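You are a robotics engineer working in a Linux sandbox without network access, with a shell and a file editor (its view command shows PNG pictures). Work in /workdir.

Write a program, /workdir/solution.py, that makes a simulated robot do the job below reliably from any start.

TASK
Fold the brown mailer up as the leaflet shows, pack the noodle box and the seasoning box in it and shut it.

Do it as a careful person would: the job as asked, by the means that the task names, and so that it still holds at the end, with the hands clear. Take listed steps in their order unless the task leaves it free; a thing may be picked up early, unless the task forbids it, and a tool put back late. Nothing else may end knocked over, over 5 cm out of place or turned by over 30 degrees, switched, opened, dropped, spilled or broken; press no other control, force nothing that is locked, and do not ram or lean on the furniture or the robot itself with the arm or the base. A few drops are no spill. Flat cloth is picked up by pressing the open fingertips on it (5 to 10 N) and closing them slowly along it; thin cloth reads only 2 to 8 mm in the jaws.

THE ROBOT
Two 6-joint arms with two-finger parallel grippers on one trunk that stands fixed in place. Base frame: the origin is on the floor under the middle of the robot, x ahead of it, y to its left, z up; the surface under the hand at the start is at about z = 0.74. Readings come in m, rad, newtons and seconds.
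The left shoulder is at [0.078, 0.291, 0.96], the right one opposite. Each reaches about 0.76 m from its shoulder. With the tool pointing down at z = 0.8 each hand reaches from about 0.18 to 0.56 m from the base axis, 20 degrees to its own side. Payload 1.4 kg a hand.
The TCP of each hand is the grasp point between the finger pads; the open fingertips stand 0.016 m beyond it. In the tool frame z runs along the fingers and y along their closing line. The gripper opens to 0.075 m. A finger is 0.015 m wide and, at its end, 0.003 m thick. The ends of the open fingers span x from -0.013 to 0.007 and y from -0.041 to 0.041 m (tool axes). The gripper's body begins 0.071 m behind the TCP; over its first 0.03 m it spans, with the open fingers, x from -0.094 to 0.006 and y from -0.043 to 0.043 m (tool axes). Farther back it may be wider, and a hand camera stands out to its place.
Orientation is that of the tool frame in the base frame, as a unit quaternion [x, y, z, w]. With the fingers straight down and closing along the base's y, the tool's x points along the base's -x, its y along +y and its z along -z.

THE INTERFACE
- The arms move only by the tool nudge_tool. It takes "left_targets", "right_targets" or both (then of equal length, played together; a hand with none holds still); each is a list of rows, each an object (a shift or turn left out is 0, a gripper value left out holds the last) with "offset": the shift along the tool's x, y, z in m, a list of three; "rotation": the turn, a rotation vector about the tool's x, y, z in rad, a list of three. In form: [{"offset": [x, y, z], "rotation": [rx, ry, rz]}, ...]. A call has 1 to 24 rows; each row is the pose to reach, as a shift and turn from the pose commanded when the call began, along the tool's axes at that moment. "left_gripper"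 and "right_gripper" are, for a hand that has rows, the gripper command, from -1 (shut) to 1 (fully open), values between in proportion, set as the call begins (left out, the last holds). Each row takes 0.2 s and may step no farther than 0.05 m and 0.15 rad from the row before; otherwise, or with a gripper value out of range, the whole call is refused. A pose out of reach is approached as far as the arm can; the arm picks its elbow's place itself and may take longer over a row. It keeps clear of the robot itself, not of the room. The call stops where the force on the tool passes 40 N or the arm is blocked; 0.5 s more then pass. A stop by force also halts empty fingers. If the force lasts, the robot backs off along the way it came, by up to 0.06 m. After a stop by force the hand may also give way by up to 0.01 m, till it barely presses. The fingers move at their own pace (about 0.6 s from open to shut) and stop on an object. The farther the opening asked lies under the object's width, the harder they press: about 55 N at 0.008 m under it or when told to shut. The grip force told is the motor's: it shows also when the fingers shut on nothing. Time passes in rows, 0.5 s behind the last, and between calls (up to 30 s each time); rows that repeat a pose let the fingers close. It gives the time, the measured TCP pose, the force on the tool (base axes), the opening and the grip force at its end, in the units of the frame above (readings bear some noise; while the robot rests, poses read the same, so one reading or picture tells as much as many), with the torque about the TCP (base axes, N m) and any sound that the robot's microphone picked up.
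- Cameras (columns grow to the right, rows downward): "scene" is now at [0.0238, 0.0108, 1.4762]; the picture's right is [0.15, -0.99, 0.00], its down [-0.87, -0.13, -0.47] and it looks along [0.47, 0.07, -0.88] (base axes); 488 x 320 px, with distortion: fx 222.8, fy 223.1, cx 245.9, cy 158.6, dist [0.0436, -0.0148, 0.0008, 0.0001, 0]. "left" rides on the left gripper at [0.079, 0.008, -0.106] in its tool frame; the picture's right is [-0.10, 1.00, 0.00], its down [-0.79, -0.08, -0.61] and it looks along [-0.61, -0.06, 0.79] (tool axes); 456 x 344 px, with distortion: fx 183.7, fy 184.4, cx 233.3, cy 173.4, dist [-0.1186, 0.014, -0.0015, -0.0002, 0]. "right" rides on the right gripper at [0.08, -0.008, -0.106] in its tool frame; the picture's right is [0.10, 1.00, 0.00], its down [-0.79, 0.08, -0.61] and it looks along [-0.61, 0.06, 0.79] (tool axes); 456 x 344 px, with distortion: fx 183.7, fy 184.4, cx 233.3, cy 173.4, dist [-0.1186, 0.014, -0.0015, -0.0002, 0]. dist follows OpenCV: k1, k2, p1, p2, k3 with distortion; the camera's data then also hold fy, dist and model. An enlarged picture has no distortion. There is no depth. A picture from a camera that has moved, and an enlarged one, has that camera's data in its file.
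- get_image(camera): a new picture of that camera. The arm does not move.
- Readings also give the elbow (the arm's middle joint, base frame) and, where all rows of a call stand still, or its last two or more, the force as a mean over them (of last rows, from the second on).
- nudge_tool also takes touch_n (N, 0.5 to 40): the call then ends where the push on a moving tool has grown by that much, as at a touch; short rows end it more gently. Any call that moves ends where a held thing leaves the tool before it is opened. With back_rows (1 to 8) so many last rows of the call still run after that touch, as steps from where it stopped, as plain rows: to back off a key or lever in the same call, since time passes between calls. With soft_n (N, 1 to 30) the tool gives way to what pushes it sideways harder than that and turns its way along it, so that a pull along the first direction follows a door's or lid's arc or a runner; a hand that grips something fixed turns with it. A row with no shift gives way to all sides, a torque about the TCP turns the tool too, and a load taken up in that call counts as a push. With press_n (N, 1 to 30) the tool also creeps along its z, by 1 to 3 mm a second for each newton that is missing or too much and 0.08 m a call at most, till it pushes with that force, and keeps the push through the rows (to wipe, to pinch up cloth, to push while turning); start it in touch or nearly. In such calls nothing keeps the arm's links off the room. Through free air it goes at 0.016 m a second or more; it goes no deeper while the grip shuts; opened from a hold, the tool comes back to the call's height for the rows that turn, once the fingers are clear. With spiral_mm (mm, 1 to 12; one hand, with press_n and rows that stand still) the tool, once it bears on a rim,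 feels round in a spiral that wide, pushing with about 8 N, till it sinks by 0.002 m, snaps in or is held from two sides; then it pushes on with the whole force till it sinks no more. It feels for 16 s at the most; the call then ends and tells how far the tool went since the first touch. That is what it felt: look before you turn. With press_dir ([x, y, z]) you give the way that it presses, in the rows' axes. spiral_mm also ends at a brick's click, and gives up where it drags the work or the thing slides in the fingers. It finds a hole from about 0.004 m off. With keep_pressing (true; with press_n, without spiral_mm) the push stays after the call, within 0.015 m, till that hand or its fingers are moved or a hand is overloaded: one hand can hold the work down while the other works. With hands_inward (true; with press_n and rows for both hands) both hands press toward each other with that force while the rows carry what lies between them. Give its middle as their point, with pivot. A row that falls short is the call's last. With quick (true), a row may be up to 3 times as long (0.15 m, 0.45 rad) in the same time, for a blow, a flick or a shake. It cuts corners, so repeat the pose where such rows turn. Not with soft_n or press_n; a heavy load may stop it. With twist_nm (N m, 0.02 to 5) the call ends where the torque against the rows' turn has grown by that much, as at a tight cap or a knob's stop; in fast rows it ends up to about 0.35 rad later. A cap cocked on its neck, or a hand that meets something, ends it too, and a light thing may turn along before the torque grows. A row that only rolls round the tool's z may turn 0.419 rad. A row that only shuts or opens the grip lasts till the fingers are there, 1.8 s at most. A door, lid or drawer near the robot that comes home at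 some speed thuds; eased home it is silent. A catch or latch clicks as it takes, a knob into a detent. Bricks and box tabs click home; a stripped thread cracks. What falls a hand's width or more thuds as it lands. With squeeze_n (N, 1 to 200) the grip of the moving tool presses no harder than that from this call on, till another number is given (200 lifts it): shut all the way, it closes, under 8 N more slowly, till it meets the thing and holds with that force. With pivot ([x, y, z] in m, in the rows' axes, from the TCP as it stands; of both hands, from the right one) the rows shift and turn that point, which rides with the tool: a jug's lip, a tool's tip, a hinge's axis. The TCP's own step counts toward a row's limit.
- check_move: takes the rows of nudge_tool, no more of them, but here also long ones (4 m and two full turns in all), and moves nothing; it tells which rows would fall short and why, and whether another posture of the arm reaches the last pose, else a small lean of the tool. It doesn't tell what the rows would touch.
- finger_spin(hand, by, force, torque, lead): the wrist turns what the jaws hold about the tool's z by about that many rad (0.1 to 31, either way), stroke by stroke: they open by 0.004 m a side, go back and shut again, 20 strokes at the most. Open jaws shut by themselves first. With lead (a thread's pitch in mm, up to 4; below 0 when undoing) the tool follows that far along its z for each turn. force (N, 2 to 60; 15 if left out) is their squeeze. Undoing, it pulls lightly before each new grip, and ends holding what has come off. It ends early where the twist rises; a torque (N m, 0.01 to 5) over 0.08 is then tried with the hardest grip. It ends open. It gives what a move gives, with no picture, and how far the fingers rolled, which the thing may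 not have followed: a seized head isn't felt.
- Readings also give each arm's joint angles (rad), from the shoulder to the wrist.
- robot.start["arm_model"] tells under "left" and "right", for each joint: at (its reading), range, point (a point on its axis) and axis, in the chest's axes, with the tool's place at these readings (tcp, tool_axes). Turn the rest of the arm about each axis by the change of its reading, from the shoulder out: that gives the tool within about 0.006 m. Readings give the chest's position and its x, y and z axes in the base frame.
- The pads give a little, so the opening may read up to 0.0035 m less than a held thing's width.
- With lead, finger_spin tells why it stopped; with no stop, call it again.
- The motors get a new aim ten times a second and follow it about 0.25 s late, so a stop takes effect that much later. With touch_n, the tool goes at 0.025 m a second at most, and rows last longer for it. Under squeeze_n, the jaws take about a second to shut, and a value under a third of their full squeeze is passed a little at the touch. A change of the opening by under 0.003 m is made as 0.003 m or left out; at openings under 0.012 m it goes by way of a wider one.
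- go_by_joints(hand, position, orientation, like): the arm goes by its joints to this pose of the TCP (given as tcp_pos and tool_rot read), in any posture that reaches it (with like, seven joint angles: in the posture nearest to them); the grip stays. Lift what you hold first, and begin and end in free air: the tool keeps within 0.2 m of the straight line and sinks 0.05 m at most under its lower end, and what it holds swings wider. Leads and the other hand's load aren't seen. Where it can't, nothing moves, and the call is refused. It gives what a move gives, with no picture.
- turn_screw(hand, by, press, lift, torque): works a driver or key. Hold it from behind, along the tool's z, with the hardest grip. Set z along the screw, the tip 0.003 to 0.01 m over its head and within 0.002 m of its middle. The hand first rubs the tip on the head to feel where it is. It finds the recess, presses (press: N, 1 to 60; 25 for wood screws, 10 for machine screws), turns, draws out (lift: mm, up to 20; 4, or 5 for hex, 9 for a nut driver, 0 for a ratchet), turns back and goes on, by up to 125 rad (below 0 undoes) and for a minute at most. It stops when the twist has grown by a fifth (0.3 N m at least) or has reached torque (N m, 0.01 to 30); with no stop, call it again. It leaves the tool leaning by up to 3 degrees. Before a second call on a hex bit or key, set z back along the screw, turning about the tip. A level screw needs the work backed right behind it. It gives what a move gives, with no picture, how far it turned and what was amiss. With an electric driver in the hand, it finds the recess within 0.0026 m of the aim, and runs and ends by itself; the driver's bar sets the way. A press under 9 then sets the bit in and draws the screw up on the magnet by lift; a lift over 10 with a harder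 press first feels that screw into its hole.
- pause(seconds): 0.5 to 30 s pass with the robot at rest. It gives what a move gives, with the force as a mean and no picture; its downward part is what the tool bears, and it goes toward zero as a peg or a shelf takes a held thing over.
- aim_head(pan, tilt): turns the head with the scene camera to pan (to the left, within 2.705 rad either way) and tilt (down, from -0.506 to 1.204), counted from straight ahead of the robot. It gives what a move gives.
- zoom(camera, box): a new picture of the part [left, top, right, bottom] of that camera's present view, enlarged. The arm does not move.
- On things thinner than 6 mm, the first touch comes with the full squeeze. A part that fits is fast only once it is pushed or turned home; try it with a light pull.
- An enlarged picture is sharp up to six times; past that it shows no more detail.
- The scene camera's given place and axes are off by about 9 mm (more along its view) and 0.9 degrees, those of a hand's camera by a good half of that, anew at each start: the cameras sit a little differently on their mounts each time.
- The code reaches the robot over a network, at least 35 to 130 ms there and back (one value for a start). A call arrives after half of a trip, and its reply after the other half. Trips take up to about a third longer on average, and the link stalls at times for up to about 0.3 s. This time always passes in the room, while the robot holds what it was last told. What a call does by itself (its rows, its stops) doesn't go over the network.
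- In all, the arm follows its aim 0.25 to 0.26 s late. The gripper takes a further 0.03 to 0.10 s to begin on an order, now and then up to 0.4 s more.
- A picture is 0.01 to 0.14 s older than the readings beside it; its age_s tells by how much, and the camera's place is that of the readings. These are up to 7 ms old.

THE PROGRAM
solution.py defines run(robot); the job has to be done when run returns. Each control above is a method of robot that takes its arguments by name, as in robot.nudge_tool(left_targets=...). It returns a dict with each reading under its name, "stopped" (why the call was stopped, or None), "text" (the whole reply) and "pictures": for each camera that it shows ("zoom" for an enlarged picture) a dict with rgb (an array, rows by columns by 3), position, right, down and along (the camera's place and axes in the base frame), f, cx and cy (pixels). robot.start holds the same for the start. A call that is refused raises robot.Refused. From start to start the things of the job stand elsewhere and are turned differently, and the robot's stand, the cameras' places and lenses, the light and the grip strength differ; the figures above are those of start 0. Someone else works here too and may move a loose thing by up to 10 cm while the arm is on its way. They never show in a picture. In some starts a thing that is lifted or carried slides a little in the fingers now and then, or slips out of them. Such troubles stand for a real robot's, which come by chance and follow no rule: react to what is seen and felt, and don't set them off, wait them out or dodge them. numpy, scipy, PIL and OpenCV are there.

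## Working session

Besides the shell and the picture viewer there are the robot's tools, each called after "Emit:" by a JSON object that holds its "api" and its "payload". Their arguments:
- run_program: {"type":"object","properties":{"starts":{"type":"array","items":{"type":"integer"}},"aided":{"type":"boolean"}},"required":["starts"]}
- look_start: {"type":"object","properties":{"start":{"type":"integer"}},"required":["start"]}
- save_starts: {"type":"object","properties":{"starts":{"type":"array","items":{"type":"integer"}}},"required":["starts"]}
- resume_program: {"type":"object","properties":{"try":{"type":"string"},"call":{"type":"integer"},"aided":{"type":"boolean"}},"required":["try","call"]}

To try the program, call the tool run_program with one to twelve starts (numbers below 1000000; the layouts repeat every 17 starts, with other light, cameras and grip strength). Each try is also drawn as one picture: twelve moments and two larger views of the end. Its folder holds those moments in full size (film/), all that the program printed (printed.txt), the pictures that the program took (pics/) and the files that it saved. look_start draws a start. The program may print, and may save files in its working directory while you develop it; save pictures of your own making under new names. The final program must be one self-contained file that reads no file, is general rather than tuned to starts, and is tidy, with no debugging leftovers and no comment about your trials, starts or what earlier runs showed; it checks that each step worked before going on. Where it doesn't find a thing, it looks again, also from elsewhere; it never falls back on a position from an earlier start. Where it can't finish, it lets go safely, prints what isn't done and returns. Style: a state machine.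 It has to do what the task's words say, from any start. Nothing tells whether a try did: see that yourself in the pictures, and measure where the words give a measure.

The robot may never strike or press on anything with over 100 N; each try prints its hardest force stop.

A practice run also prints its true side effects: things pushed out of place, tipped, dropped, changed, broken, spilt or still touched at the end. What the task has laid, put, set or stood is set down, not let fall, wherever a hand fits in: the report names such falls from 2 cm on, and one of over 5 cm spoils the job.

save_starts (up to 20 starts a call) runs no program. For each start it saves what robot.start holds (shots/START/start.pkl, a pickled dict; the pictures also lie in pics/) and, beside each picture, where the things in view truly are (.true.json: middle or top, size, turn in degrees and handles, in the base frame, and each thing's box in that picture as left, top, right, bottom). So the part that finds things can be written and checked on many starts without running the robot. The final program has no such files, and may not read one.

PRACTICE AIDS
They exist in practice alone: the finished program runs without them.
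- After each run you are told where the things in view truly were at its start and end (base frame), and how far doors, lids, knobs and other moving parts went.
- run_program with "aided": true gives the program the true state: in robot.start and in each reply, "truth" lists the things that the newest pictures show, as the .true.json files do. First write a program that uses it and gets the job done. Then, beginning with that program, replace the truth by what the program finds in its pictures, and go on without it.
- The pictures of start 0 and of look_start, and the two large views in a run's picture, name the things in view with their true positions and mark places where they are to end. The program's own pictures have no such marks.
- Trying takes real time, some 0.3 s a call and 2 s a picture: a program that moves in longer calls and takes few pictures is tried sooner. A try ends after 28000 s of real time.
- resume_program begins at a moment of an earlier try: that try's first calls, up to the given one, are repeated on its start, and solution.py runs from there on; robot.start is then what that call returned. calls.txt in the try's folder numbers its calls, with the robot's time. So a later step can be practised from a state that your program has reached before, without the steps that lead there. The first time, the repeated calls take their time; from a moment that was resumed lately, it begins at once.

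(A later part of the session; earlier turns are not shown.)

```bash
cd /workdir && cat src/l_shut.py; for f in dev/hooks.py dev/common.py dev/x2.py dev/x6.py dev/build.py dev/dry.py dev/mock.py dev/l.sh dev/load.py dev/lk.py; do echo "=== $f"; cat $f; done
```

```text
# ---------------------------------------------------------------- packing and shutting

TUCK_X = -40.0


class Packer(Builder):

    def pack(self, name):
        """Sets a box into the mailer: the noodle box on the base, the seasoning box on the noodle box."""
        box = self.look_at_box(name)
        arm = self.left if box.frame[1, 3] > 0 else self.right
        room = self.room(arm, but=[name])
        grasps = [g for g in self.grasps(box.frame)[:2]
                  if self.can_reach(arm, [box.frame @ g, shift(z=45) @ box.frame @ g], FULL_WIDTH, room, gap=-3)]
        if not grasps or not self.take_box(arm, name, grasps[0]):
            raise Trouble("the %s is not in the fingers" % name)
        grasp = grasps[0]
        del self.boxes[name]
        arm.load = [Solid(apply(inverse(box.frame @ grasp), box.points((2, 2, 2))))]
        self.move({arm: [shift(z=25) @ box.frame @ grasp]}, step=15)
        spot = vec(0, 13, CARD)
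        if name == "seasoning box":
            spot = apply(inverse(self.mailer.frame) @ self.boxes["noodle box"].frame, BOX_SIZES["noodle box"][2] * EZ)
        tipped = turn(EX, 14, (0, -box.size[1] / 2, 0))

        def over(height):
            return self.mailer.frame @ shift(*spot[:2], height) @ tipped @ hand(grasp[:3, 3], -EZ, -arm.side * EX)

        self.travel(arm, shift(x=-15) @ over(85), keep=12)
        self.look_at_mailer()
        lead = self.steer(arm, [(over(76), 0 * EZ)], step=15)
        say(self, arm, tag="over")
        lead = self.steer(arm, [(over(spot[2] + 8), 0 * EZ)], lead, step=15)
        say(self, arm, tag="low")
        self.move({arm: [pose(lead) @ over(spot[2] - 3)]}, step=4, rest=1)
        say(self, arm, tag="down")
        arm.load = []
        self.grip({arm: box.size[1] + 4})
        self.grip({arm: box.size[1] + 12})
        say(self, arm, tag="opened")
        self.move({arm: [over(spot[2]) @ shift(z=-25), over(spot[2] + 10) @ shift(z=-60)]}, step=15)
        self.park(arm)
        self.look_at_mailer()
        seen = find_box(name, self.scene(apply(self.mailer.frame, block((-90, 90), (-58, 58), (0, 50)))), self.white,
                        TABLE + spot[2])
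        log("packed", seen and (inverse(self.mailer.frame) @ seen.frame)[:3, 3], seen and yaw_of(seen.frame), self.robot.tstr())
        if seen is None:
            raise Trouble("the %s is not to be seen in the mailer" % name)
        self.boxes[name] = seen

    def pack_noodles(self):
        self.pack("noodle box")

    def pack_seasoning(self):
        self.pack("seasoning box")

    def fold_wing(self, side):
        """One finger pushes a wing round while the other gets behind the lid; then the jaws close on both."""
        worker, hinge = self.arm_toward(side * EX), ("wing", side)
        self.hold_front(side, 14)
        give = ramp((-14, 0), (15, 9), (90, 0))

        def at(angle, width):
            T, normal = self.bearing({hinge: angle, "lid": give(angle)}, hinge, (side * (WING_X + 32), 160), attitude(174, 69, 354, side))
            return pose((width / 2 + 1.5) * self.mailer.frame[:3, 1]) @ T, normal * np.interp(angle, (0, 30, 100, 125), (0, 3, 3, 0))

        rest, goal = self.look_at_crease(hinge), 152
        for _ in range(3):
            if rest >= 86:
                break
            self.travel(worker, at(rest - 14, 52)[0] @ shift(z=-40), 52, keep=8)
            lead = self.steer(worker, [at(a, 52) for a in np.linspace(rest - 14, 103, 12)], step=12)
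            say(self, worker, tag="round")
            for angle in (113, 125, 138, goal):
                width = 32 * sin(angle) + CARD + max(0, 130 - angle) / 2
                lead = self.steer(worker, [at(angle, width)], lead, widths={worker: width}, step=6)
                say(self, worker, tag="wing %d w%.0f" % (angle, width))
            self.read(self.robot.pause(seconds=10))
            say(self, worker, tag="held")
            self.move({worker: [at(120, 52)[0], at(100, 52)[0], at(75, 52)[0], at(75, 52)[0] @ shift(z=-50)]}, {worker: 52}, step=12)
            self.mailer = self.mailer.changed({hinge: set_angle(goal)})
            rest = self.look_at_crease(hinge)
            goal += min(90 - rest, 8)
        self.park(worker)
        self.unhold(side)

    def on_flap_edge(self, lid, flap):
        """A nearly level hand that lies with a finger's flank on the tuck flap's edge, and the force that it takes."""
        frames = self.mailer.changed({"lid": lid, "flap": flap}).frames()
        R = pose(R=self.mailer.frame[:3, :3]) @ attitude(92, 76, 2)
        up = R[:3, 1] * np.sign(R[2, 1])
        at = apply(frames["flap"], (TUCK_X, 293.6, CARD / 2)) + 14 * R[:3, 2] + (4.5 + max(0, lid + flap - 100) / 4) * up
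        return pose(at) @ R, -frames["lid"][:3, 1] * np.clip(flap - self.mailer.angles["flap"], 0, 25) / (7 * sin(flap))

    def over_lid(self, lean):
        """A hand that closes across the lid's front edge, with its fingers' lowest corners at 0, and the way it opens."""
        aslant = np.interp(lean, (10, 40), (30, 15))
        T = pose(R=self.mailer.frame[:3, :3]) @ turn(EX, lean) @ shift(z=6 * sin(aslant)) @ attitude(180, aslant, 0)
        return T, self.mailer.frame[:3, :3] @ vec(0, cos(lean), sin(lean))

    def astride_lid(self, lid, flap, lean, width=None):
        """An open hand with a fingertip on the tuck flap, the force that it takes and the opening that meets the lid."""
        frames = self.mailer.changed({"lid": lid, "flap": flap}).frames()
        T, across = self.over_lid(lean)
        tip, normal = apply(frames["flap"], (TUCK_X, FLAP_Y + 36, 0)), frames["lid"][:3, 2]
        force = frames["flap"][:3, 2] * 4 * np.clip((flap - self.mailer.angles["flap"]) / 45, 0, 1)
        if width is None:
            width = (apply(frames["lid"], (0, FLAP_Y, 0)) - tip) @ normal / (across @ normal)
            force = force + 3 * normal
        return pose(tip + width / 2 * across) @ T, force, width

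    def block_back(self):
        turned = self.mailer.frame @ attitude(195, 49, 275, -1)
        back = self.mailer.frame[:3, 1]
        T = touching(apply(self.mailer.frame, (TUCK_X, WALL_Y + CARD / 2, 3)), -back, turned)
        self.approach(self.left, pose(22 * back + 35 * EZ) @ T, 0)
        T = touching(apply(self.mailer.frame, (TUCK_X, WALL_Y + CARD / 2, 3)), -back, turned)
        lead = self.steer(self.left, [(pose(12 * back + 8 * EZ) @ T, 0 * EZ), (pose(5 * EZ - back) @ T, -back)], step=10)
        self.move({self.left: [pose(lead) @ self.left.pushing(pose(-back - 1 * EZ) @ T, -10 * EZ - back)]}, step=5, rest=1)
        say(self, self.left, tag="block")
        self.look_at_mailer()

    def fold_flap(self):
        """Presses on the tuck flap's edge, so that it folds while the lid stays up."""
        arm, lid, flap = self.right, self.mailer.angles["lid"], self.mailer.angles["flap"]
        T = self.on_flap_edge(lid, flap)[0]
        self.travel(arm, shift(z=25) @ T, 0, keep=12)
        lead = self.steer(arm, [(shift(z=7) @ T, 0 * EZ)], step=8)
        for flaps in np.linspace(flap, 102, 9).reshape(3, 3):
            lead = self.steer(arm, [self.on_flap_edge(lid + (f - flap) / 10, f) for f in flaps], lead, step=8)
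            say(self, arm, tag="flap %d lead %s" % (flaps[-1], lead.round()))
        self.read(self.robot.pause(seconds=5))
        self.move({arm: [self.on_flap_edge(lid + 4, f)[0] for f in (85, 70, 55, 40)] + [shift(z=30) @ T]}, step=12)
        self.mailer = self.mailer.changed({"flap": 58})
        self.park(arm)
        self.look_at_crease("flap")

    def tuck(self):
        arm, lid, flap = self.right, self.mailer.angles["lid"], self.mailer.angles["flap"]
        T = self.astride_lid(lid, flap, 8, 60)[0]
        self.travel(arm, shift(z=30) @ T, 60, keep=10)
        lead = self.steer(arm, [(shift(z=8) @ T, 0 * EZ)], step=8)
        lead = self.steer(arm, [self.astride_lid(lid + (f - flap) / 7, f, 6, 60)[:2] for f in np.linspace(flap, 106, 5)], lead, step=8)
        say(self, arm, tag="down lead %s" % lead.round())
        for keys in (((14, 110, 4),), ((22, 112, 9), (30, 113, 15)), ((40, 113, 23), (50, 113, 31)), ((59, 113, 38), (68, 112, 42))):
            way = [self.astride_lid(*key) for key in keys]
            lead = self.steer(arm, [key[:2] for key in way], lead, widths={arm: way[-1][2]}, step=6, swing=4)
            say(self, arm, tag="tuck %s w%.0f lead %s" % (keys[-1][:2], way[-1][2], lead.round()))
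        self.scene(self.mailer.corners())
        self.hand_picture(arm)
        self.lead = lead

    def clear_right(self):
        self.move({self.right: [self.right.pose @ shift(z=-70)]})
        self.mailer = self.mailer.changed({"flap": 62})
        self.park(self.right)
        self.look_at_crease("flap")

    def on_lid(self, lid, lean, width):
        """A hand of this opening whose upper fingertip bears on the lid near its front, and the force that it takes."""
        frame = self.mailer.changed({"lid": lid}).frames()["lid"]
        T, across = self.over_lid(lean)
        return pose(apply(frame, (TUCK_X, FLAP_Y - 28, 0)) - width / 2 * across) @ T, 4 * frame[:3, 2]

    def press_lid(self):
        arm, lead = self.right, self.lead
        for lid, lean, width in ((69, 26, 43), (72, 16, 54), (80, 16, 54), (89, 16, 54)):
            lead = self.steer(arm, [self.on_lid(lid, lean, width)], lead, widths={arm: width}, step=5, swing=4)
            say(self, arm, tag="lid %d" % lid)
        T = self.on_lid(90, 16, 54)[0]
        self.move({arm: [pose(lead) @ arm.pushing(T, -10 * EZ)]}, rest=1)
        self.read(self.robot.pause(seconds=20))
        say(self, arm, tag="pressed")
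        self.move({arm: [T, shift(z=20) @ T]}, step=5)
        self.move({arm: [shift(z=70) @ T]})
        say(self, arm, tag="off")
        self.mailer = self.mailer.changed({"lid": 88, "flap": 92})
        self.let_go(self.left)
        self.look_at_mailer({"lid": 50, "flap": 65}, {"lid": 70, "flap": 105})
        self.park()
        self.read(self.robot.pause(seconds=30))
        self.look_at_crease("lid")
=== dev/hooks.py

# ======== development hooks (not part of the final program)
import pickle, time, sys, base64, zlib, traceback
np.set_printoptions(precision=1, suppress=True, linewidth=220)
_LOG = open('log.txt', 'a')
def log(*a): print(*a, file=_LOG, flush=True)
SHORT = {'front wall': 'F', 'back wall': 'B', 'lid': 'Lid', 'tuck flap': 'T'}
LONG = {'front wall': 'front', 'back wall': 'back', 'lid': 'lid', 'tuck flap': 'flap'}
for _s, _g in (('left', -1), ('right', 1)):
    for _n, _k, _l in (('front ear', 'fe', 'front ear'), ('back ear', 'be', 'back ear'), ('outer wall', 'o', 'outer'), ('wall top', 't', 'top'), ('inner wall', 'i', 'inner'), ('lid wing', 'w', 'wing')):
        SHORT[_s + ' ' + _n] = _s[0].upper() + _k; LONG[_s + ' ' + _n] = (_l, _g)
class Spy:
    def __init__(s, robot, n=0):
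        s._r = robot; s.start = robot.start; s.Refused = robot.Refused; s.n = n; s.T = {}; s.t = 0; s.angles = {}; s.note(robot.start)
    def note(s, r):
        t = r.get('truth') or []
        if 'left_moment' in r: s.last = r
        s.now = {x['name']: x for x in (t['things'] if isinstance(t, dict) else t)}; s.T.update(s.now); s.t = r.get('time_s', s.t)
        s.angles.update({LONG[n[13:]]: x['now'] for n, x in s.now.items() if 'now' in x and n[13:] in LONG})
    def __getattr__(s, name):
        def f(**k):
            r = getattr(s._r, name)(**k); s.n += 1; s.note(r)
            x = ' | '.join(l for l in r['text'].split('\n') if l and not l.startswith(('time_s', 'left_', 'right_', 'chest', 'head pan')) and 'joints allow' not in l and 'stops so far' not in l)
            if x and name in ('nudge_tool', 'pause'): log('   !! #%d' % s.n, x[:260])
            return r
        return f
    def tstr(s):
        m = s.now.get('brown mailer')
        o = '' if not m else 'M%s y%s t%s ' % ([int(round(v * 1000)) for v in m['centre']], m['yaw'], m.get('tilt'))
        o += ''.join('%s%s y%.0f t%s ' % (n[0].upper(), [int(round(v * 1000)) for v in t['centre']], t['yaw'], t.get('tilt')) for n, t in s.now.items() if n.endswith(' box') and abs(t['centre'][1]) < 0.2)
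        return o + ' '.join('%s=%.0f' % (SHORT[n[13:]], t['now']) for n, t in sorted(s.now.items()) if 'now' in t and n[13:] in SHORT and abs(t['now']) > 1.5 and (n[13:] in ('lid', 'tuck flap') or 'wing' in n or abs(t['now'] - 90) > 2.5))
def say(w, *arms, tag=''):
    for a in arms: pickle.dump((a.name, tag, a.aimed, a.joints, a.force, np.array(w.robot.last[a.name + '_moment'])), open('rec.pkl', 'ab'))
    Mi = inverse(w.mailer.frame)
    log('#%d %.0fs' % (w.robot.n, w.robot.t), tag, *['%s %s P%s w%.0f' % (a.name[0], apply(Mi, a.pose[:3, 3]), (Mi[:3, :3] @ a.push).round(), a.width) for a in arms], w.robot.tstr())
def seen_log(w, f, loose):
    R = {v: SHORT[k] for k, v in LONG.items()}; m = w.robot.now.get('brown mailer'); T = f.mailer.frame
    off = '' if not m else 'off%s %.1f' % ((T[:2, 3] - 1000 * np.array(m['centre'][:2])).round(), wrap(yaw_of(T) - m['yaw']))
    log('   look#%d %.2f n%d' % (w.robot.n, f.share, f.count), off, ' '.join('%s=%.0f/%.0f' % (R[h], f.mailer.angles[h], w.robot.angles.get(h, 0)) for h in HINGES if abs(f.mailer.angles[h] - w.robot.angles.get(h, 0)) > 2.5 or loose.get(h, 0) > 5))
def keep_look(w, pictures, guesses, spread):
    P = [dict(rgb=p.rgb, eye=p.eye, f=p.focus[0], fy=p.focus[1], cx=p.centre[0], cy=p.centre[1], dist=p.lens, covered=p.covered) for p in pictures]
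    pickle.dump((w.robot.n, P, w.mailer.frame, w.mailer.angles, guesses, spread, dict(w.robot.angles), w.robot.now.get('brown mailer')), open('looks.pkl', 'ab'))
_CL = {}
def _enc(o, memo):
    if type(o).__name__ in _CL and not isinstance(o, type):
        if id(o) not in memo:
            memo[id(o)] = d = {'__c': type(o).__name__}; d['v'] = {k: _enc(v, memo) for k, v in vars(o).items() if k not in ('robot', 'shots')}
        return memo[id(o)]
    if isinstance(o, dict): return {k: _enc(v, memo) for k, v in o.items()}
    if isinstance(o, (list, tuple)): return type(o)(_enc(v, memo) for v in o)
    return o
def _dec(o, memo):
    if isinstance(o, dict) and '__c' in o:
        if id(o) not in memo:
            memo[id(o)] = x = object.__new__(_CL[o['__c']]); x.__dict__.update({k: _dec(v, memo) for k, v in o['v'].items()})
        return memo[id(o)]
    if isinstance(o, dict): return {k: _dec(v, memo) for k, v in o.items()}
    if isinstance(o, (list, tuple)): return type(o)(_dec(v, memo) for v in o)
    return o
def _classes(): _CL.update({k: v for k, v in globals().items() if isinstance(v, type) and k in ('Worker', 'Mover', 'Job', 'Folder', 'Packer', 'Arm', 'Mailer', 'Sighting', 'Box')})
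def checkpoint(w, name):
    w.heard = ''; _classes(); pickle.dump((w.robot.n, w.robot.angles, _enc(w, {})), open('ck_%s.pkl' % name, 'wb')); log('== checkpoint', name, 'call', w.robot.n, 't %.0f' % w.robot.t, w.robot.tstr())
def restore(robot, blob, cls):
    _classes(); n, ang, e = pickle.loads(zlib.decompress(base64.b64decode(blob))); e['__c'] = cls.__name__; w = _dec(e, {}); w.robot = Spy(robot, n); w.robot.angles = {**ang, **w.robot.angles}; w.heard = ''; [setattr(a, 'load', []) for a in w.arms]; return w
RESUME = None
=== dev/common.py
def steps(robot, *names, fix=None):
  w=restore(robot,RESUME,Packer)
  if fix: w.mailer=w.mailer.changed(fix)
  try:
    for n in names:
      name,*a=n.split(); log('--',n); getattr(w,name)(*map(int,a)); checkpoint(w,n.replace(' ','_'))
  except Exception: log(traceback.format_exc()[-700:])
=== dev/x2.py
def rep(w,tag): log('#%d %.0fs'%(w.robot.n,w.robot.t),tag,w.mailer.frame[:2,3],'%.1f'%yaw_of(w.mailer.frame),{n[0]:(b.frame[:2,3].round().tolist(),round(yaw_of(b.frame))) for n,b in w.boxes.items()},w.robot.tstr())
def run(robot):
  w=Mover(Spy(robot)); t0=time.time()
  try:
    w.move({a:[shift(z=max(0,930-a.pose[2,3])+1)@a.pose] for a in w.arms})
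    w.park(); w.robot.aim_head(pan=0,tilt=1.1)
    w.search_mailer(Mailer(np.eye(4))); w.survey()
    for n in BOX_SIZES: w.look_at_box(n)
    ms=w.learn_errors(5); w.survey(); rep(w,'cal'); log(w.near_edge,w.right_end,w.left_end,w.far_limit,len(w.sightings))
    checkpoint(w,'cal')
    w.make_room(); rep(w,'room'); checkpoint(w,'room')
    w.slide_blank(); rep(w,'slid')
    ms=w.learn_errors(9); rep(w,'cal2'); log(len(w.sightings),ms[:8],np.linalg.norm(ms[8:].reshape(-1,6),axis=1))
    for n in BOX_SIZES: w.look_at_box(n)
    checkpoint(w,'flat')
  except Exception: log(traceback.format_exc())
  log(time.time()-t0,time.process_time())
=== dev/x6.py
def run(robot): steps(robot,'press_lid')
=== dev/build.py
# build.py EXPERIMENT [checkpoint.pkl]
import sys,glob,base64,zlib,pickle
s=''.join(open(f).read() for f in sorted(glob.glob('/workdir/src/*.py')))+open('/workdir/dev/hooks.py').read()
if len(sys.argv)>2:
    b=open(sys.argv[2],'rb').read(); s+='RESUME = %r\n'%base64.b64encode(zlib.compress(b)).decode(); print('resume at call',pickle.loads(b)[0])
s+=open('/workdir/dev/common.py').read()+open('/workdir/dev/%s.py'%sys.argv[1]).read()
compile(s,'solution.py','exec'); open('/workdir/solution.py','w').write(s)
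=== dev/dry.py
# dry run of solution.py: ideal arms, no pictures
import os,sys,types; os.chdir('/tmp'); G={}; exec(compile(open('/workdir/solution.py').read(),'solution.py','exec'),G); np=G['np']
G['log']=print; G['say']=lambda *a,**k:None; G['checkpoint']=lambda *a:None
n=[0,0]
def play(s,tracks,widths=None,**o):
    n[0]+=1; n[1]+=max(map(len,tracks.values()))
    for a,r in tracks.items(): a.aimed=a.joints=r[-1]
    if len(sys.argv)>1:
        for a,r in tracks.items():
            b=s.other(a); R=G['Room']([],s.far_limit,G['arm_solids'](b,b.joints,b.width))
            print('   ',a.name[0],'margin %.0f'%np.degrees(a.margin([a.true_pose(q) for q in r])),'gap %.0f'%min(R.gap([x for i,x in enumerate(G['arm_solids'](a,q,a.width)) if i not in (0,2)]) for q in r),end=';')
    for a,w in (widths or {}).items(): a.width=max(w,3.0) if 'squeeze_n' not in o else 52.0
G['Rig'].play=play; G['Rig'].read=lambda s,r:None
G['Arm'].push=property(lambda s:np.array([0,0,-20.]))
G['Arm'].pushing=lambda s,T,f:T
def _look(s,*a,**k): pass
G['Worker'].look_at_mailer=_look
G['Worker'].look_at_box=lambda s,n:s.boxes[n]
G['Worker'].hand_picture=lambda s,a:None; G['Worker'].scene=lambda s,*a,**k:None
G['find_box']=lambda name,*a,**k:W[0].boxes.get(name) or G['Box'](name,W[0].mailer.frame@G['shift'](0,13,3))
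W=[]; _r=G['restore']
def restore(*a): W.append(_r(*a)); return W[0]
G['restore']=restore
class R:
    start={}; Refused=Exception
    def __getattr__(s,n): return lambda **k:{'text':''}
G['run'](R()); print('calls',n[0],'rows',n[1])
=== dev/mock.py
# dry run: ideal robot, checks reach only.  usage: mock.py start
import sys,pickle,json,glob,numpy as np,os
os.chdir('/tmp'); G={}; exec(open('/workdir/solution.py').read(),G)
from scipy.spatial.transform import Rotation as Rot
class Mock:
    Refused=Exception
    def __init__(s,i):
        s.start=pickle.load(open(f'/workdir/shots/{i}/start.pkl','rb'));T={}
        for f in glob.glob(f'/workdir/shots/{i}/pics/*.true.json'):
            for t in json.load(open(f))['things']: T[t['name']]=t
        s.start['truth']=list(T.values()); s.st=dict(s.start); s.t=0;s.n=0
    def nudge_tool(s,**k):
        s.n+=1
        for h in('left','right'):
            rows=k.get(h+'_targets')
            if not rows: continue
            p=np.array(s.st[h+'_tcp_pos']);R=Rot.from_quat(s.st[h+'_tool_rot']).as_matrix();w=9
            for r in rows:
                q=p+R@np.array(r.get('offset',[0,0,0]));Q=R@Rot.from_rotvec(r.get('rotation',[0,0,0])).as_matrix()
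                j,m=G['ik'](h,q,Q)
                if m<w: w=m;jw=j
            if w<0.03: print('call',s.n,h,'margin %.2f'%w,jw.round(2),q.round(3))
            s.st[h+'_tcp_pos']=q;s.st[h+'_tool_rot']=Rot.from_matrix(Q).as_quat();n=len(rows)
        s.t+=0.2*n+0.6
        return dict(s.st)
    def __getattr__(s,n): return lambda **k: dict(s.st,pictures=dict(s.start['pictures'],zoom=s.start['pictures']['scene']))
m=Mock(int(sys.argv[1])); G['run'](m); print('calls',m.n,'time %.0f'%m.t)
=== dev/l.sh
cd /workdir; d=$(ls -d runs/* | tail -1); echo $d; grep -v -E '^ *(~|\^|self\.|File|raise|Traceback|name,)' $d/log.txt | sed -e 's/ t0 / /' -e 's/the commanded pose is now the measured one//' -e 's/(the readings are from after the stop);//' -e "s/ \(${1:-zz}\)=[0-9-]*//g" -e "s,[NS]\\[[^]]*\\] y[-0-9]* t[0-9]* *,,g" -e "${2:-s,zz,,}" -e 's/  */ /g' -e 's/\[ /[/g' -e 's/\. / /g' -e 's/\.\]/]/g' | cut -c1-210
=== dev/load.py
import glob,pickle,json,sys,os,time
for f in sorted(glob.glob('/workdir/src/*.py')): exec(compile(open(f).read(),f,'exec'))
np.set_printoptions(precision=2,suppress=True,linewidth=200)
def overlay(pic,m=None,scale=2,mask=True):
    im=cv2.resize(pic.rgb[:,:,::-1],None,fx=scale,fy=scale,interpolation=cv2.INTER_CUBIC).copy()
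    if mask:
        cs,_=cv2.findContours(cv2.resize(pic.covered,None,fx=scale,fy=scale),cv2.RETR_LIST,cv2.CHAIN_APPROX_NONE); cv2.drawContours(im,cs,-1,(255,255,0),1)
    if m is not None:
        e=Edges(m,pic)
        for p,r in zip(e.pixels,e.rim): cv2.circle(im,tuple(((p+.5)*scale-.5).round().astype(int)),1,(0,0,255) if r else (0,255,0),-1)
    return im
def grid(ims,cols,out='/tmp/a.png'):
    h=max(i.shape[0] for i in ims);w=max(i.shape[1] for i in ims)
    ims=[cv2.copyMakeBorder(i,0,h-i.shape[0],0,w-i.shape[1],cv2.BORDER_CONSTANT) for i in ims]
    while len(ims)%cols: ims.append(np.zeros_like(ims[0]))
    cv2.imwrite(out,np.vstack([np.hstack(ims[i:i+cols]) for i in range(0,len(ims),cols)]))
class Fake:
    def __init__(s,i): s.start=pickle.load(open(f'/workdir/shots/{i}/start.pkl','rb'))
def true_things(i):
    T={}
    for f in glob.glob(f'/workdir/shots/{i}/pics/*.true.json'):
        for t in json.load(open(f))['things']: T[t['name']]=t
    return T
_cwd=os.getcwd(); os.chdir('/tmp'); exec(open('/workdir/dev/hooks.py').read()); os.chdir(_cwd)
def log(*a): print(*a)
def loadck(f):
    _classes(); n,ang,e=pickle.load(open(f,'rb')); return _dec(e,{})
def runpic(f):
    d=json.load(open(f[:-4]+'.json')); d={k:np.array(v) if isinstance(v,list) else v for k,v in d.items()}; d['rgb']=cv2.imread(f)[:,:,::-1].copy(); return d
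np.set_printoptions(precision=2)
=== dev/lk.py
# lk.py RUN call... : overlays of the logged looks (model before the fit)
exec(open('/workdir/dev/load.py').read())
def looks(run):
    f=open(glob.glob(f'/workdir/runs/{run}*/looks.pkl')[0],'rb'); out=[]
    while True:
        try: out.append(pickle.load(f))
        except EOFError: return out
def pics(L):
    P=[]
    for d in L[1]:
        p=Picture(d,d['eye']); p.covered=d['covered']; P.append(p)
    return P
if __name__=='__main__' and len(sys.argv)>2:
    ims=[]
    for L in looks(sys.argv[1]):
        if str(L[0]) in sys.argv[2:]:
            for p in pics(L): ims.append(overlay(p,Mailer(L[2],L[3]),1.5))
    grid(ims,2)
```

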